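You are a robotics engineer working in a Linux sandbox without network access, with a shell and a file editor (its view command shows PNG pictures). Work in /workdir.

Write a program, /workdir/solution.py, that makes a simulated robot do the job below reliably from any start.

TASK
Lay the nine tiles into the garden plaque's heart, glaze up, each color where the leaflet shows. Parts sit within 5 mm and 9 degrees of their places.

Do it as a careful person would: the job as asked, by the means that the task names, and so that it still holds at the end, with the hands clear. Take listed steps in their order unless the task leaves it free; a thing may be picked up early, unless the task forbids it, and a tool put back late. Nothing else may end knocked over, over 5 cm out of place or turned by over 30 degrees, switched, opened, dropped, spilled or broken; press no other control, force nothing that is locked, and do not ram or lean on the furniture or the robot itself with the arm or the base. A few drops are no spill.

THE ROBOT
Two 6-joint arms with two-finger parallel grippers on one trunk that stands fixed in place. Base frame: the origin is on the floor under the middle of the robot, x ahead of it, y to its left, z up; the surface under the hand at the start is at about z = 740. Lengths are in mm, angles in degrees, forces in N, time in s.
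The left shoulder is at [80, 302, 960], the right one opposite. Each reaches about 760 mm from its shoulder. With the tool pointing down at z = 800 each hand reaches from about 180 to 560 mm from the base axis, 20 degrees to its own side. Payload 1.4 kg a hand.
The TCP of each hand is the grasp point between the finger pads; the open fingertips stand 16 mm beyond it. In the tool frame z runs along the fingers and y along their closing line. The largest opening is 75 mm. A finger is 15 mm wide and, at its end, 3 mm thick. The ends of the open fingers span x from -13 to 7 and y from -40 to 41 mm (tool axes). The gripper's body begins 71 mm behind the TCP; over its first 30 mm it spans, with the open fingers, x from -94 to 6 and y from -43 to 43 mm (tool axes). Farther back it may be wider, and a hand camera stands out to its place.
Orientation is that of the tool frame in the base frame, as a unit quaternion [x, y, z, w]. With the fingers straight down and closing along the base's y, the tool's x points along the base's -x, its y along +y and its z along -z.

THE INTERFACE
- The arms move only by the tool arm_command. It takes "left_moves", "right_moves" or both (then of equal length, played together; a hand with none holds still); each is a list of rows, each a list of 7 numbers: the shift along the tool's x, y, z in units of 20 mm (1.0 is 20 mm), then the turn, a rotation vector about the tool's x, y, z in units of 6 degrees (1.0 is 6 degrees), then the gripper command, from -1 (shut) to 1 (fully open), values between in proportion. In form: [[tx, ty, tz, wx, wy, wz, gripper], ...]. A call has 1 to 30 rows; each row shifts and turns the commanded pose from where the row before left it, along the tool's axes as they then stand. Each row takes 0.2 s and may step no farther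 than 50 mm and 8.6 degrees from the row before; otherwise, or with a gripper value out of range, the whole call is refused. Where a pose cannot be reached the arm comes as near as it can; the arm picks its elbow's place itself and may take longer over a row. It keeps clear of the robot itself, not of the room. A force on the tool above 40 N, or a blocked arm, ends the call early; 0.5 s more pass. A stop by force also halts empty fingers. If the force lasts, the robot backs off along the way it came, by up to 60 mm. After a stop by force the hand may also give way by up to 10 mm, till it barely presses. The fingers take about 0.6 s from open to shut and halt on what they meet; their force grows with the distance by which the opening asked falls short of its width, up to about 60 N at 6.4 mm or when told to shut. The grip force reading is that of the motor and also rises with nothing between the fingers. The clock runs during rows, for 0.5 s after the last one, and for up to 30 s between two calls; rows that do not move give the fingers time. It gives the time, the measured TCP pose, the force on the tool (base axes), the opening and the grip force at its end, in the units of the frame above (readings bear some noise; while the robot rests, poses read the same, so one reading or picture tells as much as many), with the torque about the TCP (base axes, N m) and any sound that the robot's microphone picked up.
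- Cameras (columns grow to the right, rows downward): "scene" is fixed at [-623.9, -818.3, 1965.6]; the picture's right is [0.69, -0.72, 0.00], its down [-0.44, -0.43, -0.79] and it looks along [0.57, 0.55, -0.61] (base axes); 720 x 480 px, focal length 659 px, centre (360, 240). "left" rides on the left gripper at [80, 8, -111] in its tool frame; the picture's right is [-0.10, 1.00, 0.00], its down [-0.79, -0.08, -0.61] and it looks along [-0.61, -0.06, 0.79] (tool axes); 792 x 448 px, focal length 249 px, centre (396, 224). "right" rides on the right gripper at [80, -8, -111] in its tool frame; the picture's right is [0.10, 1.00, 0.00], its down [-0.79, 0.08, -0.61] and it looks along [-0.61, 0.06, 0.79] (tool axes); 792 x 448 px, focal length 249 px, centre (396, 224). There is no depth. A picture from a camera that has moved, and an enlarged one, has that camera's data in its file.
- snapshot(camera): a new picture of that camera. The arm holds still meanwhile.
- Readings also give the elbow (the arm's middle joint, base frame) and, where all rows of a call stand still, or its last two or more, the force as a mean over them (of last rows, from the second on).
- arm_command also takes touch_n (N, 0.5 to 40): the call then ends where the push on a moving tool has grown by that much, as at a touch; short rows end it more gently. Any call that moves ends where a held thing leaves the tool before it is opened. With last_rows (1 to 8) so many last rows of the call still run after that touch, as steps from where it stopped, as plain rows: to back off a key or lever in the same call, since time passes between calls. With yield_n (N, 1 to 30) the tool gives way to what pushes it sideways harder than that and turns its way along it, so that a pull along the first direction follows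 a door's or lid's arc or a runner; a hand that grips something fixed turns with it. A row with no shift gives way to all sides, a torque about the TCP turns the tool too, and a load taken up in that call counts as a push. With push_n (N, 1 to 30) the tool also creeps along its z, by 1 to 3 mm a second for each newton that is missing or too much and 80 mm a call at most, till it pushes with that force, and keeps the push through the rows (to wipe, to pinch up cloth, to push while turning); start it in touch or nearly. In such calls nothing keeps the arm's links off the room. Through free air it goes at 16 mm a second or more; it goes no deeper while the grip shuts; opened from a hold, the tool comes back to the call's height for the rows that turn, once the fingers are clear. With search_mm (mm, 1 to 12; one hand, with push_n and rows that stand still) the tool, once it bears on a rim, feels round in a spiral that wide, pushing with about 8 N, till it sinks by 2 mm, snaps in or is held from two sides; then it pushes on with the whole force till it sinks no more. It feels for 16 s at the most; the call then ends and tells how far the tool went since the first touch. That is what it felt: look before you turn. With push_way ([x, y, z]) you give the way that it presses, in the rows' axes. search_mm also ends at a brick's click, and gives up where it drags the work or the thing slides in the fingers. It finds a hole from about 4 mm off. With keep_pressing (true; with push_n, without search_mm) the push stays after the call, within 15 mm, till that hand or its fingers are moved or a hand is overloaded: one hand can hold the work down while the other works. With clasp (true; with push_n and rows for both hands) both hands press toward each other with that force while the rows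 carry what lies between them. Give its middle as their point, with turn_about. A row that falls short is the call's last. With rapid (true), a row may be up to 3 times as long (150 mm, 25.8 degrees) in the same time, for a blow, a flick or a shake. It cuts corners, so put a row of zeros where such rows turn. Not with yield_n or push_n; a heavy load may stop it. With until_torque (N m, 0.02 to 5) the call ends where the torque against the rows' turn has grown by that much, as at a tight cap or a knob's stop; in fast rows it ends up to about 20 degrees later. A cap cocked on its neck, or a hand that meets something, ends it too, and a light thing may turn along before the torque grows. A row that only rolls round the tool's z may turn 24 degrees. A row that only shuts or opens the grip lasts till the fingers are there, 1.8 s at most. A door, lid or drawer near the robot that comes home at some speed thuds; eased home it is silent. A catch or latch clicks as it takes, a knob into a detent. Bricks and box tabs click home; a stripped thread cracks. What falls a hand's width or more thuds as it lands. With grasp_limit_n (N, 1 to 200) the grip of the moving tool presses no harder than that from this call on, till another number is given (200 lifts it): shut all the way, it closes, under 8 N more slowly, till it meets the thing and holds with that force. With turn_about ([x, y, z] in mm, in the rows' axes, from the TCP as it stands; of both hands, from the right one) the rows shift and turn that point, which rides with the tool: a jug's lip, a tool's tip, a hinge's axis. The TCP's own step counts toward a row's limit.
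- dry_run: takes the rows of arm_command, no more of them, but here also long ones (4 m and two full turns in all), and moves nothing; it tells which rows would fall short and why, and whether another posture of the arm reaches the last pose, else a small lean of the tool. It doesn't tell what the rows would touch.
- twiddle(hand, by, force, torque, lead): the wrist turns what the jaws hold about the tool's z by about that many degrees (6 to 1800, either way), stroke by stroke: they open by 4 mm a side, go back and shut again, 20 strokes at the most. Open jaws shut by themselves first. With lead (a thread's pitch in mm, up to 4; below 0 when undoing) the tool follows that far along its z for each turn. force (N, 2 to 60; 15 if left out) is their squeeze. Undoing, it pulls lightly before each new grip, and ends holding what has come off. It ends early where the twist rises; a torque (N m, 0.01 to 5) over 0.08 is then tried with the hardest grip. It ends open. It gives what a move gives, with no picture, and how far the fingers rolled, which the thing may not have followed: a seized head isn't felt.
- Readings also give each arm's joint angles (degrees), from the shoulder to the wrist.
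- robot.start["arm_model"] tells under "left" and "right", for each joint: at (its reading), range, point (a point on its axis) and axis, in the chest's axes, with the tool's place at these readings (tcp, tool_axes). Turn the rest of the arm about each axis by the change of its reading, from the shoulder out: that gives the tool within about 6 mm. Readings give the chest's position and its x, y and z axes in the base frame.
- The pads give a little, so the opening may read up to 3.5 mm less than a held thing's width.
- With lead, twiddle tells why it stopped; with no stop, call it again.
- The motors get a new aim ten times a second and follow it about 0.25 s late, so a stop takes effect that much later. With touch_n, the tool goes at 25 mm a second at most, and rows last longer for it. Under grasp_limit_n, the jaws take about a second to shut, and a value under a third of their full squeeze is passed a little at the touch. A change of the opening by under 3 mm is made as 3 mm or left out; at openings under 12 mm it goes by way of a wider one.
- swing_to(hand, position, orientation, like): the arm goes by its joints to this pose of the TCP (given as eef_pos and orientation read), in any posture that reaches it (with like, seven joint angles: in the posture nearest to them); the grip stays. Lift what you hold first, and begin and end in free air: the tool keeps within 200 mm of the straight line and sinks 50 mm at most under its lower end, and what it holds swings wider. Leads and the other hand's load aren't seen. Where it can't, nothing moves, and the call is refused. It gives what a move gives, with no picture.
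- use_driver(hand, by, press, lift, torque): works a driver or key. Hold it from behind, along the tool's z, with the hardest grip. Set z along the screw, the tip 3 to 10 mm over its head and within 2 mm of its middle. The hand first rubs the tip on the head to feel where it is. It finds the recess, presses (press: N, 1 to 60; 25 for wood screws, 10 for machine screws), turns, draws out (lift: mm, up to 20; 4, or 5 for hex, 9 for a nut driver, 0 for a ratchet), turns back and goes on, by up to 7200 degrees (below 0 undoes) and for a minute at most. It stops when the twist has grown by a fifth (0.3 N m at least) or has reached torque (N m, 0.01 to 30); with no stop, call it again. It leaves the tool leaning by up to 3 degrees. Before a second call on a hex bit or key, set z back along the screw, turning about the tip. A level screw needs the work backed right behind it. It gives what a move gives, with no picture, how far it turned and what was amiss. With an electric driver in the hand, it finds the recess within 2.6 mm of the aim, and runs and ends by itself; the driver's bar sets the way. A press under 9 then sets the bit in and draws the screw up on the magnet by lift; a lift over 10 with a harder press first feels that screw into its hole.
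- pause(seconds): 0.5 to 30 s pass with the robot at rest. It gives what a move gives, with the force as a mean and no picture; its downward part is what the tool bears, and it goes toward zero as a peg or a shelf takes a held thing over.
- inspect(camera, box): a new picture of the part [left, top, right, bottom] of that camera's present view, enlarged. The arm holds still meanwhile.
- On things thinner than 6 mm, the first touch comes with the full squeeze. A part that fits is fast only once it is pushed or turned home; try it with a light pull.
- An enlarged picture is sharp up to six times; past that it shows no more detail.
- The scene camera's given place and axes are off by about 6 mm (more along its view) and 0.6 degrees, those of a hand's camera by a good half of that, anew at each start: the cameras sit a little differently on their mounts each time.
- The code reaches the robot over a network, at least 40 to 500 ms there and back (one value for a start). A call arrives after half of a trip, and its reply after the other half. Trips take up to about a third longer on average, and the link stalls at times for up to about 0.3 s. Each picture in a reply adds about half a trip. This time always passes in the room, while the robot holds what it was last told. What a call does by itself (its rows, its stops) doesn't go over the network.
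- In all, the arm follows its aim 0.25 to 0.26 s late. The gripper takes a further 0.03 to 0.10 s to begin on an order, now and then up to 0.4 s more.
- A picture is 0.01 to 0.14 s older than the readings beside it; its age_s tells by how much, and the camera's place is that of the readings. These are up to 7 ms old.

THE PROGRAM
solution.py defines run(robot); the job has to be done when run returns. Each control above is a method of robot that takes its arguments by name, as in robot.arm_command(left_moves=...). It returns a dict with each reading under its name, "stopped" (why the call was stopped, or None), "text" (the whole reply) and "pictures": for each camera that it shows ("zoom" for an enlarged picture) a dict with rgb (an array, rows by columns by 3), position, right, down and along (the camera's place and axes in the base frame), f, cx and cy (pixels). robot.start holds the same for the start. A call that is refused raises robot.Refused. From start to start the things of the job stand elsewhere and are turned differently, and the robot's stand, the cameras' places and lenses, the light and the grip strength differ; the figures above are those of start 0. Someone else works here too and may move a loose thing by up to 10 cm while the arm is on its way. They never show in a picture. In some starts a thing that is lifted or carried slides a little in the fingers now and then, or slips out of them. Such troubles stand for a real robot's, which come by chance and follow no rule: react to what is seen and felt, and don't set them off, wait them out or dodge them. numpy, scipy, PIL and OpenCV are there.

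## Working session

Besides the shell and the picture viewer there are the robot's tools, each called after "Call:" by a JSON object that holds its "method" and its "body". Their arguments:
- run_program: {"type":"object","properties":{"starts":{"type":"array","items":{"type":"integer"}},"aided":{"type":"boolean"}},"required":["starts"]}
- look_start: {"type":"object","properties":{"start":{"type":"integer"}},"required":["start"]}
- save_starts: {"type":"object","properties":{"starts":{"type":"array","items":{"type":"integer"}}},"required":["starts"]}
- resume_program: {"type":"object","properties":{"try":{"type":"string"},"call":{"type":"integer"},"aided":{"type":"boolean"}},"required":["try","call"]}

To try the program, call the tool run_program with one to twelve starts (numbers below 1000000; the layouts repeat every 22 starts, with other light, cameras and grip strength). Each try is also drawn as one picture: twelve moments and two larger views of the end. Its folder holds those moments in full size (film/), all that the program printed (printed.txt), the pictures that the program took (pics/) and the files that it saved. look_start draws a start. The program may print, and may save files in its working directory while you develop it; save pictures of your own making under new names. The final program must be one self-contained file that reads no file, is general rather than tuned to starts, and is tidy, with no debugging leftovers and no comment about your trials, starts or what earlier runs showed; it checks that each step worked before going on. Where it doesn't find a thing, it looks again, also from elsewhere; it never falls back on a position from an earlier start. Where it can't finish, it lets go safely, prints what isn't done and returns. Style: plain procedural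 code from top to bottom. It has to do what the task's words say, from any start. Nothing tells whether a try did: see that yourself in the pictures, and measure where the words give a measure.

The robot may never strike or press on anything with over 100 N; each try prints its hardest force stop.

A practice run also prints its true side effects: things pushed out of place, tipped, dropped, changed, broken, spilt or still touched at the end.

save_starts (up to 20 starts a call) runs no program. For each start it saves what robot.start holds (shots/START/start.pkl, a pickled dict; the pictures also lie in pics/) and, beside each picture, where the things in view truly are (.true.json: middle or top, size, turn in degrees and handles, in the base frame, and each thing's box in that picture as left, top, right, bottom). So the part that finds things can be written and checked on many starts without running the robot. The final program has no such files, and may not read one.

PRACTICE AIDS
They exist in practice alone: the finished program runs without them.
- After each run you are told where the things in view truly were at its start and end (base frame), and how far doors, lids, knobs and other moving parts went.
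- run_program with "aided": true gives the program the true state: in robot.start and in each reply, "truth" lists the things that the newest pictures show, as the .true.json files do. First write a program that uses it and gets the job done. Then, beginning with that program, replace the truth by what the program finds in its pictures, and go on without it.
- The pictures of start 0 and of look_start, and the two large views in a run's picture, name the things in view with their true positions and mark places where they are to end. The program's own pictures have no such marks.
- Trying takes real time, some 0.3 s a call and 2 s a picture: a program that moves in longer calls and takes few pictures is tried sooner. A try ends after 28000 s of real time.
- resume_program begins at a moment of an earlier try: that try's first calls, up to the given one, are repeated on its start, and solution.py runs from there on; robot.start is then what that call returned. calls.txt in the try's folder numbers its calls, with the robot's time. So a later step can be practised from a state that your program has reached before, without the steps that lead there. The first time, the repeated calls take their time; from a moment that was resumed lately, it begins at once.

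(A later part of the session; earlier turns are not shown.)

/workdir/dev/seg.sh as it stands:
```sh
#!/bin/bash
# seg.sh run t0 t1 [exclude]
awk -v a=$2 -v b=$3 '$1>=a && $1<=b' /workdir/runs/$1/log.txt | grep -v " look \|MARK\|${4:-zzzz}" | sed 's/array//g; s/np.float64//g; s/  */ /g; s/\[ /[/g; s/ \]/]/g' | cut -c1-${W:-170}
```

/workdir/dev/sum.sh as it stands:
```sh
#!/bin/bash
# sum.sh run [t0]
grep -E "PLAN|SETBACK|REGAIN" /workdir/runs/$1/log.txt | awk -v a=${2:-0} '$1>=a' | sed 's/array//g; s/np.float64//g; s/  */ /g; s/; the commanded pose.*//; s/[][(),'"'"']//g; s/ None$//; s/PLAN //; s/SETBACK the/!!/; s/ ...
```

Call:
{"method": "run_program", "body": {"starts": [111,112,114,116,117,118,120,121,125,126], "aided": true}}

```text
start 111: the program ran to its end; ended at 1587 s after 789 calls; force stops 0; side effects: none; picture: runs/037_start111/film.png
truly, at the start (base frame, mm): teal mosaic tile middle [458.0, 222.0, 747.0], turned -165.0 degrees; orange mosaic tile middle [585.0, 304.0, 747.0], turned -124.0 degrees; green mosaic tile middle [552.0, 171.0, 747.0], turned -132.0 degrees; yellow mosaic tile middle [634.0, 167.0, 747.0], turned -161.0 degrees; pink mosaic tile middle [369.0, 264.0, 747.0], turned 166.0 degrees; blue mosaic tile middle [287.0, -51.0, 747.0], turned 82.0 degrees; red mosaic tile middle [603.0, -331.0, 747.0], turned -76.0 degrees; purple mosaic tile middle [388.0, -213.0, 747.0], turned -3.0 degrees; white mosaic tile middle [495.0, -229.0, 747.0], turned -11.0 degrees; green candle jar middle [465.0, -615.0, 771.0], turned -90.0 degrees; purple candle jar middle [515.0, -530.0, 771.0], turned -90.0 degrees; garden plaque middle [515.0, 0.0, 749.0], turned -90.0 degrees; blue candle jar middle [560.0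, -615.0, 771.0], turned -90.0 degrees; wick bar middle [575.0, -700.0, 748.0], turned 2.0 degrees
truly, at the end (base frame, mm): teal mosaic tile middle [477.0, 19.0, 760.0], turned -45.0 degrees; orange mosaic tile middle [328.0, 77.0, 747.0], turned -148.0 degrees; green mosaic tile middle [497.0, -38.0, 760.0], turned -45.0 degrees; yellow mosaic tile middle [544.0, -70.0, 760.0], turned -44.0 degrees; pink mosaic tile middle [572.0, 38.0, 760.0], turned -46.0 degrees; blue mosaic tile middle [479.0, -20.0, 760.0], turned -45.0 degrees; red mosaic tile middle [534.0, 76.0, 760.0], turned -46.0 degrees; purple mosaic tile middle [527.0, -71.0, 760.0], turned -44.0 degrees; white mosaic tile middle [535.0, 1.0, 760.0], turned -135.0 degrees; green candle jar middle [465.0, -615.0, 771.0], turned -90.0 degrees; purple candle jar middle [515.0, -530.0, 771.0], turned -90.0 degrees; blue candle jar middle [560.0, -615.0, 771.0], turned -90.0 degrees; wick bar middle [575.0, -700.0, 748.0], turned 2.0 degrees; wick bar middle [580.0, -748.0, 748.0], turned -1.0 degrees; wick bar middle [575.0, -796.0, 748.0], turned 1.0 degrees
Setback: the teal tile is not where it was seen.
Setback: dropped.
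Setback: dropped.
Setback: the fingers did not come to rest at the white tile.
Setback: right arm: out of reach.
Setback: right arm: out of reach.
Setback: right arm: out of reach.
Setback: right arm: out of reach.
Setback: right arm: out of reach.
Setback: right arm: out of reach.
Setback: right arm: out of reach.
Setback: right arm: out of reach.
Setback: right arm: out of reach.
Setback: right arm: out of reach.
Setback: right arm: out of reach.
Setback: right arm: out of reach.
Setback: right arm: out of reach.
Not done: these tiles are not in their places: orange.

start 112: the program ran to its end; ended at 2178 s after 1000 calls; force stops 0; side effects: none; picture: runs/037_start112/film.png
truly, at the start (base frame, mm): teal mosaic tile middle [530.0, 76.0, 747.0], turned -105.0 degrees; orange mosaic tile middle [329.0, 172.0, 747.0], turned 168.0 degrees; green mosaic tile middle [646.0, 65.0, 747.0], turned -9.0 degrees; yellow mosaic tile middle [581.0, 252.0, 747.0], turned -36.0 degrees; pink mosaic tile middle [492.0, 181.0, 747.0], turned 70.0 degrees; blue mosaic tile middle [280.0, -222.0, 747.0], turned 119.0 degrees; red mosaic tile middle [405.0, -327.0, 747.0], turned 36.0 degrees; purple mosaic tile middle [248.0, -359.0, 747.0], turned 67.0 degrees; white mosaic tile middle [545.0, -294.0, 747.0], turned 23.0 degrees; garden plaque middle [515.0, -100.0, 749.0], turned -90.0 degrees
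truly, at the end (base frame, mm): teal mosaic tile middle [479.0, -80.0, 760.0], turned -44.0 degrees; orange mosaic tile middle [339.0, -34.0, 755.0], turned -174.0 degrees; green mosaic tile middle [497.0, -138.0, 760.0], turned -45.0 degrees; yellow mosaic tile middle [542.0, -170.0, 760.0], turned -46.0 degrees; pink mosaic tile middle [571.0, -61.0, 760.0], turned -45.0 degrees; blue mosaic tile middle [478.0, -118.0, 760.0], turned 134.0 degrees; red mosaic tile middle [534.0, -24.0, 760.0], turned -45.0 degrees; purple mosaic tile middle [528.0, -170.0, 760.0], turned -44.0 degrees; white mosaic tile middle [534.0, -100.0, 760.0], turned 46.0 degrees; purple candle jar middle [515.0, -630.0, 771.0], turned -90.0 degrees; green candle jar middle [465.0, -715.0, 771.0], turned -90.0 degrees; blue candle jar middle [560.0, -715.0, 771.0], turned -90.0 degrees
Setback: dropped.
Setback: dropped.
Setback: left arm: stopped in row 1 (left hand): the held thing left the tool.
Setback: the pink tile is not where it was seen.
Setback: the fingers did not close on the pink tile.
Setback: the fingers did not close on the pink tile.
Setback: left arm: stopped in row 9 (left hand): the held thing left the tool.
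Setback: left arm: stopped in row 8 (left hand): the held thing left the tool.
Setback: right arm: stopped in row 8 (right hand): the held thing left the tool.
Setback: dropped.
Setback: the orange tile is nowhere to be seen.
Setback: the orange tile is nowhere to be seen.
Not done: these tiles are not in their places: orange.

start 114: the program ran to its end; ended at 2757 s after 1801 calls; force stops 0; side effects: none; picture: runs/037_start114/film.png
truly, at the start (base frame, mm): teal mosaic tile middle [528.0, 143.0, 747.0], turned -155.0 degrees; orange mosaic tile middle [333.0, 183.0, 747.0], turned 155.0 degrees; green mosaic tile middle [472.0, 277.0, 747.0], turned 100.0 degrees; yellow mosaic tile middle [604.0, 334.0, 747.0], turned 66.0 degrees; pink mosaic tile middle [470.0, 360.0, 747.0], turned -175.0 degrees; blue mosaic tile middle [525.0, -245.0, 747.0], turned 168.0 degrees; red mosaic tile middle [436.0, -410.0, 747.0], turned 76.0 degrees; purple mosaic tile middle [548.0, -399.0, 747.0], turned -141.0 degrees; white mosaic tile middle [639.0, -318.0, 747.0], turned 97.0 degrees; purple candle jar middle [565.0, -580.0, 771.0], turned -90.0 degrees; green candle jar middle [515.0, -665.0, 771.0], turned -90.0 degrees; garden plaque middle [565.0, -50.0, 749.0], turned -90.0 degrees; blue candle jar middle [610.0, -665.0, 771.0], turned -90.0 degrees
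truly, at the end (base frame, mm): teal mosaic tile middle [375.0, 15.0, 747.0], turned -45.0 degrees; orange mosaic tile middle [333.0, 183.0, 747.0], turned 155.0 degrees; green mosaic tile middle [541.0, 16.0, 760.0], turned -4.0 degrees; yellow mosaic tile middle [604.0, 334.0, 747.0], turned 66.0 degrees; pink mosaic tile middle [470.0, 360.0, 747.0], turned -175.0 degrees; blue mosaic tile middle [529.0, -68.0, 760.0], turned 134.0 degrees; purple mosaic tile middle [548.0, -399.0, 747.0], turned -141.0 degrees; white mosaic tile middle [639.0, -318.0, 747.0], turned 97.0 degrees; garden plaque middle [565.0, -50.0, 749.0], turned -90.0 degrees
Setback: dropped.
Setback: the teal tile did not come to rest over its place.
Setback: the teal tile did not come to rest over its place.
Setback: the teal tile did not come to rest over its place.
Setback: the teal tile did not come to rest over its place.
EXC e(cell, tile) and tile.steps < 14):
              ~~~~~~~^^^^^^^^^^^^^^^^^^^^^
  File "solution.py", line 1728, in attempt
    return step(cell, *arguments)
  File "solution.py", line 1836, in advance
    assert DEV.t < LIMIT, 'dev time limit'
           ^^^^^^^^^^^^^
AssertionError: dev time limit

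start 116: the program ran to its end; ended at 2525 s after 1088 calls; force stops 0; side effects: none; picture: runs/037_start116/film.png
truly, at the start (base frame, mm): teal mosaic tile middle [337.0, 279.0, 747.0], turned -78.0 degrees; orange mosaic tile middle [640.0, 537.0, 747.0], turned 39.0 degrees; green mosaic tile middle [569.0, 353.0, 747.0], turned 96.0 degrees; yellow mosaic tile middle [700.0, 442.0, 747.0], turned -159.0 degrees; pink mosaic tile middle [446.0, 554.0, 747.0], turned 50.0 degrees; blue mosaic tile middle [554.0, -79.0, 747.0], turned -173.0 degrees; red mosaic tile middle [305.0, -201.0, 747.0], turned 88.0 degrees; purple mosaic tile middle [441.0, -223.0, 747.0], turned -133.0 degrees; white mosaic tile middle [590.0, -162.0, 747.0], turned 148.0 degrees; green candle jar middle [465.0, -515.0, 771.0], turned -90.0 degrees; purple candle jar middle [515.0, -430.0, 771.0], turned -90.0 degrees; blue candle jar middle [560.0, -515.0, 771.0], turned -90.0 degrees; garden plaque middle [515.0, 100.0, 749.0], turned -90.0 degrees; wick bar middle [575.0, -600.0, 748.0], turned 2.0 degrees; wick bar middle [580.0, -648.0, 748.0], turned -1.0 degrees
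truly, at the end (base frame, mm): teal mosaic tile middle [479.0, 122.0, 760.0], turned -45.0 degrees; orange mosaic tile middle [570.0, 63.0, 760.0], turned -46.0 degrees; green mosaic tile middle [489.0, 67.0, 760.0], turned -45.0 degrees; yellow mosaic tile middle [507.0, 40.0, 760.0], turned -96.0 degrees; pink mosaic tile middle [573.0, 138.0, 760.0], turned -46.0 degrees; blue mosaic tile middle [478.0, 86.0, 760.0], turned 135.0 degrees; red mosaic tile middle [536.0, 176.0, 760.0], turned -45.0 degrees; purple mosaic tile middle [543.0, 20.0, 760.0], turned -119.0 degrees; white mosaic tile middle [534.0, 104.0, 760.0], turned 134.0 degrees; garden plaque middle [515.0, 100.0, 749.0], turned -90.0 degrees; green candle jar middle [465.0, -515.0, 771.0], turned -90.0 degrees; purple candle jar middle [515.0, -430.0, 771.0], turned -90.0 degrees; blue candle jar middle [560.0, -515.0, 771.0], turned -90.0 degrees; leaflet middle [795.0, 114.0, 873.0], turned -90.0 degrees; wick bar middle [575.0, -600.0, 748.0], turned 2.0 degrees; wick bar middle [580.0, -648.0, 748.0], turned -1.0 degrees
Setback: the green tile is not where it was seen.
Setback: dropped.
Setback: dropped.
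Setback: dropped.
Setback: the fingers did not close on the purple tile.
Setback: the fingers did not come to rest at the purple tile.
Setback: the fingers did not come to rest at the purple tile.
Setback: the fingers did not come to rest at the purple tile.
Setback: the green tile is not where it was seen.
Setback: the green tile is not where it was seen.
Setback: the fingers did not come to rest at the purple tile.
Setback: the fingers did not come to rest at the purple tile.
Setback: the fingers did not come to rest at the purple tile.
Setback: the fingers did not come to rest at the purple tile.
Setback: the fingers did not come to rest at the purple tile.
Setback: the fingers did not come to rest at the purple tile.
Setback: the fingers did not come to rest at the purple tile.
Setback: the yellow tile is not where it was seen.
EXC e(cell, tile) and tile.steps < 14):
              ~~~~~~~^^^^^^^^^^^^^^^^^^^^^
  File "solution.py", line 1728, in attempt
    return step(cell, *arguments)
  File "solution.py", line 1836, in advance
    assert DEV.t < LIMIT, 'dev time limit'
           ^^^^^^^^^^^^^
AssertionError: dev time limit

start 117: the program ran to its end; ended at 1881 s after 889 calls; force stops 0; side effects: none; picture: runs/037_start117/film.png
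truly, at the start (base frame, mm): teal mosaic tile middle [394.0, 288.0, 747.0], turned -148.0 degrees; orange mosaic tile middle [381.0, 147.0, 747.0], turned 12.0 degrees; green mosaic tile middle [592.0, 64.0, 747.0], turned -78.0 degrees; yellow mosaic tile middle [491.0, 261.0, 747.0], turned -134.0 degrees; pink mosaic tile middle [520.0, 168.0, 747.0], turned 37.0 degrees; blue mosaic tile middle [500.0, -293.0, 747.0], turned 161.0 degrees; red mosaic tile middle [472.0, -449.0, 747.0], turned 137.0 degrees; purple mosaic tile middle [642.0, -284.0, 747.0], turned 48.0 degrees; white mosaic tile middle [400.0, -329.0, 747.0], turned -177.0 degrees; purple candle jar middle [515.0, -630.0, 771.0], turned -90.0 degrees; green candle jar middle [465.0, -715.0, 771.0], turned -90.0 degrees; garden plaque middle [515.0, -100.0, 749.0], turned -90.0 degrees; blue candle jar middle [560.0, -715.0, 771.0], turned -90.0 degrees
truly, at the end (base frame, mm): teal mosaic tile middle [479.0, -81.0, 760.0], turned -45.0 degrees; orange mosaic tile middle [573.0, -138.0, 760.0], turned -44.0 degrees; green mosaic tile middle [496.0, -139.0, 760.0], turned -44.0 degrees; yellow mosaic tile middle [539.0, -170.0, 760.0], turned -45.0 degrees; pink mosaic tile middle [572.0, -61.0, 760.0], turned -45.0 degrees; blue mosaic tile middle [479.0, -118.0, 760.0], turned 135.0 degrees; red mosaic tile middle [534.0, -25.0, 760.0], turned -46.0 degrees; purple mosaic tile middle [528.0, -170.0, 760.0], turned -44.0 degrees; white mosaic tile middle [534.0, -100.0, 760.0], turned -45.0 degrees; purple candle jar middle [515.0, -630.0, 771.0], turned -90.0 degrees; green candle jar middle [465.0, -715.0, 771.0], turned -90.0 degrees; blue candle jar middle [560.0, -715.0, 771.0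], turned -90.0 degrees
Setback: dropped.
Setback: left arm: stopped in row 1 (left hand): the held thing left the tool.
Setback: the green tile is not where it was seen.
Setback: left arm: stopped in row 1 (left hand): the held thing left the tool.
Setback: the green tile is not where it was seen.
Setback: dropped.
Setback: right arm: stopped in row 4 (right hand): the held thing left the tool.
Setback: the teal tile is not where it was seen.
Setback: the teal tile is not where it was seen.
Setback: the teal tile is not where it was seen.
Setback: dropped.
All nine tiles lie in their places.

start 118: the program ran to its end; ended at 1671 s after 698 calls; force stops 0; side effects: none; picture: runs/037_start118/film.png
truly, at the start (base frame, mm): teal mosaic tile middle [312.0, 127.0, 747.0], turned 68.0 degrees; orange mosaic tile middle [405.0, 398.0, 747.0], turned -58.0 degrees; green mosaic tile middle [546.0, 240.0, 747.0], turned -54.0 degrees; yellow mosaic tile middle [558.0, 341.0, 747.0], turned 176.0 degrees; pink mosaic tile middle [456.0, 262.0, 747.0], turned 15.0 degrees; blue mosaic tile middle [482.0, -174.0, 747.0], turned -83.0 degrees; red mosaic tile middle [302.0, -179.0, 747.0], turned -149.0 degrees; purple mosaic tile middle [473.0, -322.0, 747.0], turned -53.0 degrees; white mosaic tile middle [620.0, -173.0, 747.0], turned 140.0 degrees; green candle jar middle [465.0, -565.0, 771.0], turned -90.0 degrees; purple candle jar middle [515.0, -480.0, 771.0], turned -90.0 degrees; garden plaque middle [515.0, 50.0, 749.0], turned -90.0 degrees; blue candle jar middle [560.0, -565.0, 771.0], turned -90.0 degrees; wick bar middle [575.0, -650.0, 748.0], turned 2.0 degrees
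truly, at the end (base frame, mm): teal mosaic tile middle [479.0, 72.0, 760.0], turned -45.0 degrees; orange mosaic tile middle [573.0, 12.0, 760.0], turned -45.0 degrees; green mosaic tile middle [496.0, 12.0, 760.0], turned -45.0 degrees; yellow mosaic tile middle [540.0, -20.0, 760.0], turned -45.0 degrees; pink mosaic tile middle [550.0, 183.0, 754.0], turned 33.0 degrees; blue mosaic tile middle [477.0, 33.0, 760.0], turned -43.0 degrees; red mosaic tile middle [536.0, 126.0, 760.0], turned -45.0 degrees; purple mosaic tile middle [529.0, -20.0, 760.0], turned -44.0 degrees; white mosaic tile middle [535.0, 52.0, 760.0], turned 45.0 degrees; green candle jar middle [465.0, -565.0, 771.0], turned -90.0 degrees; purple candle jar middle [515.0, -480.0, 771.0], turned -90.0 degrees; blue candle jar middle [560.0, -565.0, 771.0], turned -90.0 degrees; wick bar middle [575.0, -650.0, 748.0], turned 2.0 degrees; wick bar middle [580.0, -698.0, 748.0], turned -1.0 degrees; wick bar middle [575.0, -746.0, 748.0], turned 1.0 degrees
Setback: dropped.
Setback: the white tile is not where it was seen.
Setback: dropped.
Setback: dropped.
Not done: these tiles are not in their places: pink.

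start 120: the program ran to its end; ended at 1262 s after 649 calls; force stops 0; side effects: none; picture: runs/037_start120/film.png
truly, at the start (base frame, mm): teal mosaic tile middle [390.0, 77.0, 747.0], turned -95.0 degrees; orange mosaic tile middle [421.0, 197.0, 747.0], turned 173.0 degrees; green mosaic tile middle [622.0, 102.0, 747.0], turned -87.0 degrees; yellow mosaic tile middle [352.0, -148.0, 747.0], turned -140.0 degrees; pink mosaic tile middle [457.0, 276.0, 747.0], turned -25.0 degrees; blue mosaic tile middle [503.0, -373.0, 747.0], turned -12.0 degrees; red mosaic tile middle [392.0, -505.0, 747.0], turned 157.0 degrees; purple mosaic tile middle [560.0, -288.0, 747.0], turned -163.0 degrees; white mosaic tile middle [516.0, -525.0, 747.0], turned -34.0 degrees; garden plaque middle [515.0, -100.0, 749.0], turned -90.0 degrees
truly, at the end (base frame, mm): teal mosaic tile middle [477.0, -82.0, 760.0], turned -44.0 degrees; orange mosaic tile middle [572.0, -139.0, 760.0], turned -44.0 degrees; green mosaic tile middle [497.0, -138.0, 760.0], turned -45.0 degrees; yellow mosaic tile middle [540.0, -169.0, 760.0], turned -45.0 degrees; pink mosaic tile middle [573.0, -64.0, 760.0], turned -44.0 degrees; blue mosaic tile middle [478.0, -119.0, 760.0], turned -44.0 degrees; red mosaic tile middle [534.0, -29.0, 760.0], turned -44.0 degrees; purple mosaic tile middle [527.0, -169.0, 760.0], turned -44.0 degrees; white mosaic tile middle [533.0, -100.0, 760.0], turned 47.0 degrees; purple candle jar middle [515.0, -630.0, 771.0], turned -90.0 degrees; green candle jar middle [465.0, -715.0, 771.0], turned -90.0 degrees; blue candle jar middle [560.0, -715.0, 771.0], turned -90.0 degrees
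Setback: dropped.
Setback: dropped.
Setback: dropped.
Not done: these tiles are not in their places: red.

start 121: the program ran to its end; ended at 1540 s after 739 calls; force stops 0; side effects: none; picture: runs/037_start121/film.png
truly, at the start (base frame, mm): teal mosaic tile middle [592.0, 262.0, 747.0], turned -92.0 degrees; orange mosaic tile middle [362.0, 389.0, 747.0], turned 85.0 degrees; green mosaic tile middle [640.0, 410.0, 747.0], turned 96.0 degrees; yellow mosaic tile middle [334.0, 200.0, 747.0], turned -131.0 degrees; pink mosaic tile middle [509.0, 376.0, 747.0], turned 76.0 degrees; blue mosaic tile middle [498.0, -114.0, 747.0], turned -52.0 degrees; red mosaic tile middle [527.0, -229.0, 747.0], turned 97.0 degrees; purple mosaic tile middle [250.0, -81.0, 747.0], turned -102.0 degrees; white mosaic tile middle [662.0, -85.0, 747.0], turned 22.0 degrees; garden plaque middle [515.0, 100.0, 749.0], turned -90.0 degrees
truly, at the end (base frame, mm): teal mosaic tile middle [479.0, 120.0, 760.0], turned -45.0 degrees; orange mosaic tile middle [572.0, 62.0, 760.0], turned -45.0 degrees; green mosaic tile middle [497.0, 62.0, 760.0], turned -45.0 degrees; yellow mosaic tile middle [542.0, 29.0, 760.0], turned -44.0 degrees; pink mosaic tile middle [571.0, 138.0, 760.0], turned -45.0 degrees; blue mosaic tile middle [479.0, 81.0, 760.0], turned -46.0 degrees; red mosaic tile middle [535.0, 176.0, 760.0], turned -45.0 degrees; white mosaic tile middle [534.0, 101.0, 760.0], turned -44.0 degrees; green candle jar middle [465.0, -515.0, 771.0], turned -90.0 degrees; purple candle jar middle [515.0, -430.0, 771.0], turned -90.0 degrees; blue candle jar middle [560.0, -515.0, 771.0], turned -90.0 degrees; wick bar middle [575.0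, -600.0, 748.0], turned 2.0 degrees; wick bar middle [580.0, -648.0, 748.0], turned -1.0 degrees; wick bar middle [575.0, -696.0, 748.0], turned 1.0 degrees; wick bar middle [580.0, -744.0, 748.0], turned -2.0 degrees; wick bar middle [575.0, -792.0, 748.0], turned 0.0 degrees
Setback: dropped.
Setback: dropped.
Setback: left arm: out of reach.
Setback: left arm: out of reach.
Setback: left arm: out of reach.
Setback: left arm: out of reach.
Setback: left arm: out of reach.
Setback: left arm: out of reach.
Setback: left arm: out of reach.
Setback: left arm: out of reach.
Setback: left arm: out of reach.
Setback: left arm: out of reach.
Setback: left arm: out of reach.
Setback: left arm: out of reach.
Setback: left arm: out of reach.
Setback: left arm: out of reach.
Setback: dropped.
Not done: these tiles are not in their places: purple.

start 125: the program ran to its end; ended at 1635 s after 750 calls; force stops 0; side effects: none; picture: runs/037_start125/film.png
truly, at the start (base frame, mm): teal mosaic tile middle [621.0, 272.0, 747.0], turned -97.0 degrees; orange mosaic tile middle [310.0, 236.0, 747.0], turned 21.0 degrees; green mosaic tile middle [503.0, 236.0, 747.0], turned -172.0 degrees; yellow mosaic tile middle [635.0, 451.0, 747.0], turned 123.0 degrees; pink mosaic tile middle [476.0, 341.0, 747.0], turned -60.0 degrees; blue mosaic tile middle [356.0, -308.0, 747.0], turned 174.0 degrees; red mosaic tile middle [575.0, -233.0, 747.0], turned -146.0 degrees; purple mosaic tile middle [453.0, -413.0, 747.0], turned 47.0 degrees; white mosaic tile middle [548.0, -419.0, 747.0], turned -142.0 degrees; green candle jar middle [465.0, -615.0, 771.0], turned -90.0 degrees; purple candle jar middle [515.0, -530.0, 771.0], turned -90.0 degrees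; blue candle jar middle [560.0, -615.0, 771.0], turned -90.0 degrees; wick bar middle [575.0, -700.0, 748.0], turned 2.0 degrees
truly, at the end (base frame, mm): teal mosaic tile middle [480.0, 19.0, 760.0], turned -45.0 degrees; orange mosaic tile middle [571.0, -39.0, 760.0], turned -45.0 degrees; green mosaic tile middle [497.0, -38.0, 760.0], turned -45.0 degrees; yellow mosaic tile middle [464.0, -106.0, 766.0], turned 38.0 degrees; pink mosaic tile middle [571.0, 38.0, 760.0], turned -46.0 degrees; blue mosaic tile middle [480.0, -19.0, 760.0], turned -45.0 degrees; red mosaic tile middle [534.0, 76.0, 760.0], turned -45.0 degrees; purple mosaic tile middle [529.0, -69.0, 760.0], turned -45.0 degrees; white mosaic tile middle [536.0, 0.0, 760.0], turned -135.0 degrees; green candle jar middle [465.0, -615.0, 771.0], turned -90.0 degrees; purple candle jar middle [515.0, -530.0, 771.0], turned -90.0 degrees; blue candle jar middle [560.0, -615.0, 771.0], turned -90.0 degrees; wick bar middle [575.0, -700.0, 748.0], turned 2.0 degrees; wick bar middle [580.0, -748.0, 748.0], turned -1.0 degrees; wick bar middle [575.0, -796.0, 748.0], turned 1.0 degrees
Setback: dropped.
Setback: left arm: stopped in row 9 (left hand): the held thing left the tool.
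Setback: dropped.
Setback: the fingers did not close on the purple tile.
Setback: left arm: stopped in row 7 (left hand): the held thing left the tool.
Setback: dropped.
Setback: the yellow tile is not where it was seen.
Not done: these tiles are not in their places: yellow.

start 126: the program ran to its end; ended at 2530 s after 1149 calls; force stops 0; side effects: none; picture: runs/037_start126/film.png
truly, at the start (base frame, mm): teal mosaic tile middle [532.0, 73.0, 747.0], turned 80.0 degrees; orange mosaic tile middle [346.0, 278.0, 747.0], turned -10.0 degrees; green mosaic tile middle [650.0, 82.0, 747.0], turned 54.0 degrees; yellow mosaic tile middle [340.0, -22.0, 747.0], turned -51.0 degrees; pink mosaic tile middle [441.0, 373.0, 747.0], turned 101.0 degrees; blue mosaic tile middle [322.0, -237.0, 747.0], turned -47.0 degrees; red mosaic tile middle [649.0, -366.0, 747.0], turned -144.0 degrees; purple mosaic tile middle [383.0, -407.0, 747.0], turned 126.0 degrees; white mosaic tile middle [486.0, -420.0, 747.0], turned 164.0 degrees; garden plaque middle [515.0, -100.0, 749.0], turned -90.0 degrees
truly, at the end (base frame, mm): teal mosaic tile middle [479.0, -80.0, 760.0], turned -45.0 degrees; orange mosaic tile middle [572.0, -140.0, 760.0], turned -44.0 degrees; green mosaic tile middle [495.0, -138.0, 760.0], turned -45.0 degrees; yellow mosaic tile middle [538.0, -172.0, 760.0], turned -43.0 degrees; pink mosaic tile middle [594.0, 10.0, 755.0], turned 8.0 degrees; blue mosaic tile middle [478.0, -118.0, 760.0], turned -45.0 degrees; red mosaic tile middle [536.0, -24.0, 760.0], turned -46.0 degrees; purple mosaic tile middle [527.0, -169.0, 760.0], turned -44.0 degrees; white mosaic tile middle [535.0, -99.0, 760.0], turned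 -135.0 degrees; purple candle jar middle [515.0, -630.0, 771.0], turned -90.0 degrees; green candle jar middle [465.0, -715.0, 771.0], turned -90.0 degrees; blue candle jar middle [560.0, -715.0, 771.0], turned -90.0 degrees
Setback: the green tile is not where it was seen.
Setback: dropped.
Setback: the pink tile is not where it was seen.
Setback: the pink tile is not where it was seen.
Setback: the pink tile is not where it was seen.
Setback: the pink tile is not where it was seen.
Setback: the pink tile is not where it was seen.
Setback: the pink tile is nowhere to be seen.
Setback: the pink tile is nowhere to be seen.
Setback: dropped.
Setback: the purple tile is nowhere to be seen.
Setback: dropped.
Not done: these tiles are not in their places: pink.
```

```bash
cd /workdir; for s in 111 112 114 116 118; do echo "== $s"; W=110 dev/sum.sh 037_start$s 400 | tail -c 2600; done
```

```text
== 111
 416.4 teal left 90 21 direct None| 438.1 !! teal is not where it was seen| 449.8 teal left 90 21 direct None| 493.9 SETBACK sabotage teal -19.93 127.7 up 0.8| 501.4 SETBACK dropped| 511.3 teal left 90 21 direct None| 570.9 white right 0 27 direct None| 613.5 SETBACK sabotage white 5.31 -52.02 up 0.9| 620.9 SETBACK dropped| 629.6 white right 270 50 direct None| 667.6 !! fingers did not come to rest at the white tile| 672.8 white right 270 53 275. 0. -135 None| 727 white left 0 27 direct None| 811.1 red right 45 37 direct None| 897 pink left 135 0 325. -75. -105 None| 952.2 pink left 322.5 42 direct None|1016.5 purple right 90 15 direct None|1102.1 yellow left 135 32 325. -75. -120 None|1156.7 yellow right 67.5 21 direct None|1242.8 orange left 135 21 325. 75. -150 None|1292.9 orange right 127.5 37 direct None|1320.4 SETBACK right arm: out of reach|1325.2 orange right 127.5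 37 direct None|1332.6 SETBACK right arm: out of reach|1337.3 orange right 127.5 37 direct None|1345.5 SETBACK right arm: out of reach|1350.2 orange right 127.5 37 direct None|1358.7 SETBACK right arm: out of reach|1363.4 orange right 127.5 37 direct None|1371.9 SETBACK right arm: out of reach|1376.7 orange right 127.5 37 direct None|1384.1 SETBACK right arm: out of reach|1388.9 orange right 127.5 37 direct None|1396.1 SETBACK right arm: out of reach|1400.9 orange right 127.5 37 direct None|1409.9 SETBACK right arm: out of reach|1414.7 orange right 127.5 37 direct None|1422 SETBACK right arm: out of reach|1426.8 orange right 127.5 37 direct None|1435.8 SETBACK right arm: out of reach|1440.6 orange right 127.5 37 direct None|1449.6 SETBACK right arm: out of reach|1454.4 orange right 127.5 37 direct None|1463.5 SETBACK right arm: out of reach|1468.4 orange right 127.5 37 direct None|1474.9 SETBACK right arm: out of reach
== 112
 431.9 blue right 45 8 direct None| 500.4 teal left 90 21 350. 25. -135 None| 548.2 teal right 90 15 direct None| 592.1 SETBACK sabotage teal -79.41 66.96 up 0.8| 599.6 SETBACK dropped| 608.2 teal right 90 15 direct None| 678 white right 0 21 direct None| 726.5 red right 45 27 direct None| 786.1 pink left 330 42 direct None| 827.4 SETBACK sabotage pink 38. 99.61 up 1.0| 834.9 SETBACK dropped| 870 pink left 315 50 341.8 9.47 -55 None| 912.9 SETBACK left arm: stopped in row 1 left hand: the held thing left the tool| 919 pink left 315 50 341.8 9.47 -55 None| 925.2 !! pink is not where it was seen| 933 pink left 315 50 341.8 9.47 -55 None| 970.5 !! fingers did not close on the pink tile| 977 pink left 315 50 341.8 9.47 -55 None|1014.3 !! fingers did not close on the pink tile|1141.9 pink left 315 53 342.04 9.71 -55 None|1213.1 SETBACK left arm: stopped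 in row 9 left hand: the held thing left the tool|1223.5 pink left 315 50 341.8 9.47 -55 None|1274.6 SETBACK left arm: stopped in row 8 left hand: the held thing left the tool|1291 pink right 112.5 37 direct None|1378.4 purple right 315 0 direct None|1435.3 yellow left 0 21 350. 25. 0 None|1488.1 yellow right 67.5 21 direct None|1563.7 orange left 135 0 350. 25. -165 None|1610.3 orange right 120 32 direct None|1652.2 SETBACK right arm: stopped in row 8 right hand: the held thing left the tool|1665.8 orange right 120 32 direct None|1696.2 SETBACK sabotage orange -129.98 69.64 up 0.1|1703.3 SETBACK dropped|1849.3 !! orange is nowhere to be seen|2019.5 !! orange is nowhere to be seen|2065.6 topple orange|2087.7 topple orange|2107.4 topple orange|2128 topple orange
== 114
 724 topple green| 724 teal left 90 15 375. 25. -135 None| 774 topple green| 774 teal right 90 27 direct None|1273.4 !! teal did not come to rest over its place|1290.4 topple green|1290.4 teal right 90 27 direct None|1761 !! teal did not come to rest over its place|1778.8 topple green|1778.8 teal right 90 27 direct None|2251.5 !! teal did not come to rest over its place|2268 topple green|2268 teal right 90 27 direct None|2742.1 !! teal did not come to rest over its place
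== 116
-8.26 z 758 lean 21| 951.6 red right 45 0 375. -50. 0 None|1009.4 red left 45 15 direct None|1099.3 pink left 322.5 32 direct None|1163 purple right 90 27 direct None|1208.9 SETBACK sabotage purple 16.97 -65.86 up 0.9|1216.9 SETBACK dropped|1226.6 purple None None|1226.6 yellow left 180 46 375. -50. 45 None|1316.4 purple None None|1316.4 yellow left 0 27 direct None|1408.6 purple None None|1408.6 yellow None push right 3.1 0 8.11 0.05 z 758 lean 37|1473.6 purple None None|1473.6 yellow None push right 4.4 75 6.61 -5.78 z 758 lean 37|1517.9 purple None None|1517.9 yellow None push left 4.9 0 6.28 -0.32 z 759.4 lean 37|1581.8 purple None None|1581.8 orange left 322.5 42 direct None|1761.2 purple None None|1775.6 green None None|1775.6 blue None None|1775.6 purple left 37.5 21 direct None|1851.6 !! fingers did not close on the purple tile|1854.5 green None None|1854.5 blue None None|1899.2 green None None|1899.2 blue None None|1899.2 purple right 210 53 375. -50. -150 None|1990.4 !! fingers did not come to rest at the purple tile|1996.5 green None None|1996.5 purple right 210 53 375. -50. -150 None|2032.6 !! fingers did not come to rest at the purple tile|2038.7 green None None|2038.7 purple right 210 53 375. -50. -150 None|2071.3 !! fingers did not come to rest at the purple tile|2077.4 green None push left 9.1 0 7.76 7.65 z 761.5 lean 8|2100.5 !! green is not where it was seen|2108.7 green None push left 7.4 75 14.57 0.7 z 770.5 lean 16|2115.7 !! green is not where it was seen|2122.1 green None None|2122.1 blue None None|2122.1 purple right 210 53 375. -50. -150 None|2176 !! fingers did not come to rest at the purple tile|2182.2 green None None|2182.2 purple right 210 53 375. -50. -150 None|2216.7 !! fingers did not come to rest at the purple tile|2222.7 green None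 None|2222.7 purple right 210 53 375. -50. -150 None|2254.1 !! fingers did not come to rest at the purple tile|2260.2 green None None|2260.2 purple right 210 53 375. -50. -150 None|2294.6 !! fingers did not come to rest at the purple tile|2300.7 green None None|2300.7 purple right 210 53 375. -50. -150 None|2335.5 !! fingers did not come to rest at the purple tile|2341.6 green None None|2341.6 purple right 210 53 375. -50. -150 None|2376.1 !! fingers did not come to rest at the purple tile|2382.2 green None None|2382.2 purple right 210 53 375. -50. -150 None|2420.5 !! fingers did not come to rest at the purple tile|2426.6 green None None|2426.6 yellow left 0 27 direct None|2452.2 !! yellow is not where it was seen|2459.7 green None None|2466.3 green None push left 8.1 0 6.38 6.21 z 761.5 lean 8
== 118
 409 teal left 270 0 direct None| 505.2 white right 0 37 direct None| 557.6 SETBACK sabotage white 25.18 8.56 up 0.9| 565.8 SETBACK dropped| 575 blue None None| 575 white None push left 3.4 75 -20.27 3.8 z 774.8 lean 28| 639.5 !! white is not where it was seen| 650.1 white left 0 32 rough 350. -25. 0 None| 699.5 white left 0 21 direct None| 773.2 red left 45 21 direct None| 847.3 pink left 322.5 32 direct None| 879.1 SETBACK sabotage pink 10.36 111.86 up 0.9| 887.5 SETBACK dropped|1048.6 pink None None|1048.6 purple right 90 27 direct None|1120.2 SETBACK sabotage purple 12.35 -115.21 up 0.9|1128.4 SETBACK dropped|1133.2 pink None None|1141 pink None None|1141 purple right 90 27 direct None|1225.5 pink None None|1225.5 yellow left 180 8 350. -25. 45 None|1289.9 pink None None|1289.9 yellow left 0 32 direct None|1390.6 pink None None|1390.6 orange left 135 0 350. -25. 75 None|1446.2 pink None None|1446.2 orange left 330 37 direct None|1537.1 pink None None|1547.2 pink None None|1578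 pink None None|1607.1 pink None None
```

```bash
cd /workdir; for s in 120 121 125 126; do echo "== $s"; W=110 dev/sum.sh 037_start$s 600 | tail -c 2200; done; cat dev/load.py
```

```text
== 120
 608.3 red right 45 27 direct None| 665.4 pink left 330 42 direct None| 703.3 SETBACK sabotage pink -8.84 214.63 up 1.0| 710.9 SETBACK dropped| 719.5 pink left 330 42 direct None| 773.7 purple right 90 8 direct None| 834.7 yellow right 135 21 direct None| 863.5 SETBACK sabotage yellow 23.72 -90.64 up 0.8| 870.7 SETBACK dropped| 879.5 yellow right 135 21 direct None| 955.4 orange left 135 0 350. 50. -165 None|1001.7 orange right 127.5 27 direct None|1071.7 red None push left 2.3 0 1.27 -14.06 z 761.5 lean 27|1138.3 red None None|1148.8 red None None|1176.5 red None None|1203.3 red None None
== 121
 668.7 red right 225 8 375. -50. 165 None| 721.6 red left 45 15 direct None| 773.8 SETBACK sabotage red -56.32 -30.68 up 0.7| 781.5 SETBACK dropped| 790.7 red left 45 15 direct None| 849.9 pink left 322.5 27 direct None| 924.2 purple left 315 27 direct None| 942.4 SETBACK left arm: out of reach| 948.8 purple left 315 27 direct None| 966.6 SETBACK left arm: out of reach| 972.9 purple left 315 27 direct None| 987.1 SETBACK left arm: out of reach| 993.5 purple left 315 27 direct None|1006.8 SETBACK left arm: out of reach|1013.1 purple left 315 27 direct None|1026.1 SETBACK left arm: out of reach|1032.4 purple left 315 27 direct None|1044.7 SETBACK left arm: out of reach|1051 purple left 315 27 direct None|1065.4 SETBACK left arm: out of reach|1071.7 purple left 315 27 direct None|1085.3 SETBACK left arm: out of reach|1091.4 purple left 315 27 direct None|1104.5 SETBACK left arm: out of reach|1110.8 purple left 315 27 direct None|1123.6 SETBACK left arm: out of reach|1130 purple left 315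 27 direct None|1143.2 SETBACK left arm: out of reach|1149.5 purple left 315 27 direct None|1163.4 SETBACK left arm: out of reach|1169.7 purple left 315 27 direct None|1182.8 SETBACK left arm: out of reach|1189.2 purple left 315 27 direct None|1202.3 SETBACK left arm: out of reach|1208.6 yellow left 67.5 32 direct None|1242.6 SETBACK sabotage yellow 24.82 -48.13 up 0.9|1250.1 SETBACK dropped|1259 yellow left 67.5 32 direct None|1345.9 orange left 330 32 direct None
== 125
 659.2 red right 45 0 325. -50. -105 None| 705.7 red left 45 21 direct None| 789 pink left 330 32 direct None| 862.2 purple right 22.5 21 direct None| 905.2 SETBACK sabotage purple -60.02 -263.56 up 0.3| 912.5 SETBACK dropped| 924.5 purple right 210 50 313.47 -34.92 -148 None| 955.6 !! fingers did not close on the purple tile| 965.5 purple left 315 53 321.88 58.92 -40 None|1009.3 SETBACK left arm: stopped in row 7 left hand: the held thing left the tool|1034.4 purple left 315 53 321.88 58.92 -40 None|1099 topple purple push right 0 14.75 27.27 z 781.3 lean 0|1167.9 purple right 90 15 direct None|1239 yellow left 247.5 32 325. -50. 0 None|1294.7 yellow right 67.5 21 direct None|1344.8 SETBACK sabotage yellow -67.85 -71.51 up 0.5|1352.3 SETBACK dropped|1364.6 yellow right 67.5 21 direct None|1376.8 !! yellow is not where it was seen|1382.4 yellow None None|1382.4 orange left 315 0 325. -50. 0 None|1434.4 yellow None None|1434.4 orange right 120 37 direct None|1519.8 yellow None None|1529 yellow None None|1555 yellow None None|1579.8 yellow None None
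== 126
 615.3 teal right 90 15 direct None| 670.6 white right 0 21 direct None| 718.9 red right 180 42 rough 400. 75. -75 None pull d 594| 769.7 red right 60 21 direct None| 826.3 pink left 330 42 direct None| 871.5 SETBACK sabotage pink 35.4 100.68 up 1.0| 877.6 SETBACK dropped|1001.9 pink left 322.5 50 direct None|1048.4 !! pink is not where it was seen|1082.4 pink left 307.5 42 400. 75. 0 None|1117.4 !! pink is not where it was seen|1126.7 pink left 330 42 direct None|1153 !! pink is not where it was seen|1161.8 pink left 330 42 direct None|1191.1 !! pink is not where it was seen|1200.2 pink left 330 42 direct None|1228.2 !! pink is not where it was seen|1236.7 pink left 15 42 rough 400. 75. 0 None pull d 587|1460.7 !! pink is nowhere to be seen|1646.1 !! pink is nowhere to be seen|1666.3 purple right 135 0 direct None|1701.4 SETBACK sabotage purple 1.89 -93.31 up 0.6|1707 SETBACK dropped|1877 !! purple is nowhere to be seen|2065 purple right 270 27 325. 125. -150 None|2138.8 purple right 315 0 direct None|2205.1 yellow right 0 15 direct None|2277.9 orange left 315 0 350. 25. 0 None|2322.2 orange right 127.5 32 direct None|2363.6 SETBACK sabotage orange 12.24 -4.5 up 0.9|2369.4 SETBACK dropped|2378.6 orange right 127.5 32 direct None
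import glob,pickle,json,time,sys,os
for _f in sorted(glob.glob('/workdir/src/[a-w]_*.py')): exec(compile(open(_f).read(),_f,'exec'),globals())
np.set_printoptions(precision=2,suppress=True,linewidth=190)
def camera_of(p):
    out = np.eye(4)
    out[:3] = np.c_[p["right"], p["down"], p["along"], p["position"]]
    out[:3, :3] = Rotation.from_matrix(out[:3, :3]).as_matrix()
    return out
def draw(view, bodies, name=None, scale=2, others=None):
    im = cv2.resize(view.image.astype(np.uint8), None, fx=scale, fy=scale, interpolation=cv2.INTER_CUBIC)
    bodies=[b for b in bodies if b.pose is not None]
    for body in bodies:
        rows = visible_edges(view, body, [b for b in (others or bodies) if b.name!='fingers'])
        if not len(rows): continue
        _, pixels, normal, _ = edge_geometry(view, body.pose, rows)
        offset, weight = find_edges(view, pixels, normal, 3)
        for u, o, w in zip(pixels, offset, weight):
            cv2.circle(im, tuple(((u + .5) * scale).astype(int)), 1, (0, 255, 0) if abs(o) < 1.2 and w > .3 else (255, 0, 0), -1)
    if name: save(im,name)
    return im
def save(im,name): cv2.imwrite('/workdir/tmp/' + name + '.png', np.ascontiguousarray(im[..., ::-1]))
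def sheet(ims,cols,name):
    ims=list(ims);ims+=[ims[0]*0]*(-len(ims)%cols)
    save(np.vstack([np.hstack(ims[i:i+cols]) for i in range(0,len(ims),cols)]),name)
def truth(s):
    T={}
    for c in('scene','left','right'):
        for t in json.load(open(f'/workdir/shots/{s%22}/pics/000_{c}.true.json'))['things']: T[t['name'].split()[0] if 'tile' in t['name'] else t['name']]=t
    return T
def load_run(d):
    R=pickle.load(open(glob.glob(f'/workdir/runs/{d}/log.pkl')[0],'rb'));R['arms']={a['hand']:Record(**a) for a in R['arms']}
    for a in R['arms'].values(): a.drift=np.zeros(6)
    if isinstance(R['looks'][0]['png'],tuple):
        blob=np.fromfile(f'/workdir/runs/{d}/looks.bin',np.uint8)
        for e in R['looks']: e['png']=blob[e['png'][0]:sum(e['png'])]
    return R
def view_of(R,i,final=True):
    e=R['looks'][i];arm=R['arms'][e['hand']]
    cam=tool_at(arm,e['q'])@arm.mount if final else e['camera']
    return make_view(dict(rgb=cv2.imdecode(e['png'],1)[...,::-1] if e.get('jpg') else cv2.imdecode(e['png'],1),f=e['f'],cx=e['centre'][0]+.5,cy=e['centre'][1]+.5),cam,cam@inverse(arm.mount if final else e['mount']),e['width'])

def log(*a): print(*a)
def scene_at(R,i,after=True):
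    """view, plaque, tiles as fitted after look i"""
    v=view_of(R,i,False);e=R['looks'][i]
    if after: v.camera=e['fitted']
    P=(R['looks'][i+1]['poses'] if i+1<len(R['looks']) else R['poses']) if after else e['poses']
    B=[make_plaque()]+[make_tile(n) for n in PATTERN]
    for b in B: b.pose=P[b.name]; b.laid=b.name in e['laid']
    if e['held'] and after:
        n=R['looks'][min(i+1,len(R['looks'])-1)]
        for b in B:
            if b.name==e['held']: b.pose=v.camera@inverse(e['mount'])@(n['hold'] if n['hand']==e['hand'] else e['hold'])
    return v,B
def show(run,ids,cols=2,marks=True):
    R=load_run(run);ims=[]
    for i in ids:
        v,B=scene_at(R,i);im=draw(v,B if marks else [],scale=1)
        im=np.ascontiguousarray(cv2.resize(im,(792,448))[::-1,::-1]);cv2.putText(im,str(i),(5,25),0,.8,(255,255,0),2);ims.append(im)
    sheet(ims,cols,'a')
def moves(run,t0,t1):
    R=load_run(run)
    for m in R['moves']:
        if t0<=m['t']<=t1:
            a=R['arms'][m['hand']];a.drift=np.zeros(6)
            print('%.1f %-18s n%2d'%(m['t'],m['by'][:18],m['n']),'z %.1f aimz %.1f'%(tool_at(a,m['q'])[2,3],tool_at(a,m['aim'])[2,3]),'dq',m['q']-m['q0'],'lead',m['aim']-m['q'],'F',np.array(m['force']))
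    print(m['q'])

def nominal_mount(hand):
    s = SIDE[hand]
    along, right = (v / np.linalg.norm(v) for v in (np.array([-80, -8 * s, 104]), np.array([-0.1 * s, 1, 0])))
    frame = pose((80, 8 * s, -111))
    frame[:3, :3] = np.c_[right, np.cross(along, right), along]
    return frame
```

```bash
cd /workdir; W=420 dev/seg.sh 037_start111 1292 1346; echo; W=420 dev/seg.sh 037_start121 924 967; grep " cal " runs/037_start111/log.txt runs/037_start121/log.txt | sed 's/array//g; s/  */ /g'
```

```text
1292.9 locate orange 1.0 [0.3 0.19 -0. -0. -0. 0.23] cam [-0.05 -0.03 1.18] place up 1.0
1292.9 PLAN orange ('right', (127.5), 37, '', 'direct') None None
1318.0 locate orange 0.98 [-0.89 1.07 0. 0. 0. 0.55] cam [0.15 -0.19 -1.77] place up 1.0
1320.4 TEXT None ["right hand out of reach, approached as far as the arm can: row 5 (row 5: the arm would meet the robot's body; short by 13.0 mm and 0.0 degrees)"]
1320.4 SETBACK right arm: out of reach
1325.2 PLAN orange ('right', (127.5), 37, '', 'direct') None None
1330.4 locate orange 0.98 [0.74 0.51 0. 0. 0. -0.04] cam [0.44 -0.01 -2.4] place up 1.0
1332.6 TEXT None ["right hand out of reach, approached as far as the arm can: row 4 (row 4: the arm would meet the robot's body; short by 3.0 mm and 0.0 degrees)"]
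1332.6 SETBACK right arm: out of reach
1337.3 PLAN orange ('right', (127.5), 37, '', 'direct') None None
1343.2 locate orange 0.99 [-0.54 -0.14 -0. -0. -0. 0.02] cam [0.36 -0. -1.95] place up 1.0
1345.5 TEXT None ["right hand out of reach, approached as far as the arm can: row 4 (row 4: the arm would meet the robot's body; short by 4.0 mm and 0.0 degrees)"]
1345.5 SETBACK right arm: out of reach

 924.2 plaque 0.97 [-0.31 0.1 -0.6 -0.01 0.06 0.04] drift [0.14 -0.85 -0.31]
 924.2 moved white [-1.12 -0.84 0.51] place [-1.12 0.75 0.53]
 924.2 propped? flat 1.00 tilted 0.98 raised 0.2 0.0 [-0.03 0.51 0.08 0.07 0.18 0.83]
 924.2 locate pink 1.0 [-1.57 -0.19 -0. 0. -0. -0.47] cam [-0. -0. 0.] place [-2.51 -0.18 -0. -0.79] up 1.0
 924.2 PLAN purple ('left', (315.0), 27, '', 'direct') None None
 935.0 locate purple 1.0 [-1.75 -0.76 0. -0. 0. -0.14] cam [-0.33 -0.28 -2.16] place up 1.0
 938.0 locate purple 0.99 [0.43 0.55 -0. 0. 0. -0.04] cam [-0.07 -0.09 0.23] place up 1.0
 942.4 TEXT None ["left hand out of reach, approached as far as the arm can: row 6 (row 6: the arm would meet the robot's body; short by 4.0 mm and 0.0 degrees)"]
 942.4 SETBACK left arm: out of reach
 948.8 PLAN purple ('left', (315.0), 27, '', 'direct') None None
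 953.6 locate purple 1.0 [-0.75 -0.69 0. 0. -0. 0.06] cam [-0.21 -0.17 -2.07] place up 1.0
 956.8 locate purple 1.0 [0.87 0.94 -0. -0. 0. -0.01] cam [-0.15 -0.16 -0.03] place up 1.0
 964.8 down [-0.17 -0.05 -1.75 -0.93 -0.38 -0.19] lead [-0.1 1.3 -0.35 -0.26 0.05 -0.29]
 964.8 locate purple 0.95 [-0.17 -0.35 -0. 0. 0. 0.18] cam [0.03 0.06 1.35] place up 1.0
 966.6 TEXT None ["left hand out of reach, approached as far as the arm can: row 1 (row 1: the arm would meet the robot's body; short by 5.0 mm and 1.0 degrees)"]
 966.6 SETBACK left arm: out of reach
runs/037_start111/log.txt: 165.3 cal [(6, ([ 0.86, -0.06, 0.63, -0.94, -0.94, -0.3 ]), ([-0.06, 0.82, 0.62])), (6, ([-1.77, 0.18, 0.54, 2.38, -1. , -3.1 ]), ([ 0.06, -0.82, -1.22]))] worst 1.0876428100863211 [510.65 -9.99 740. ] -46.136714087437504
runs/037_start121/log.txt: 186.0 cal [(6, ([-0.34, -0.01, 0.26, 0.57, -0.04, -1.67]), ([0.02, 0.34, 0.01])), (6, ([ 0.43, 0.03, 0.27, -0.55, -0.19, -0.4 ]), ([-0.02, -0.34, 0.49]))] worst 0.9587501808358201 [513.95 103.41 740. ] -44.71954557398275
```

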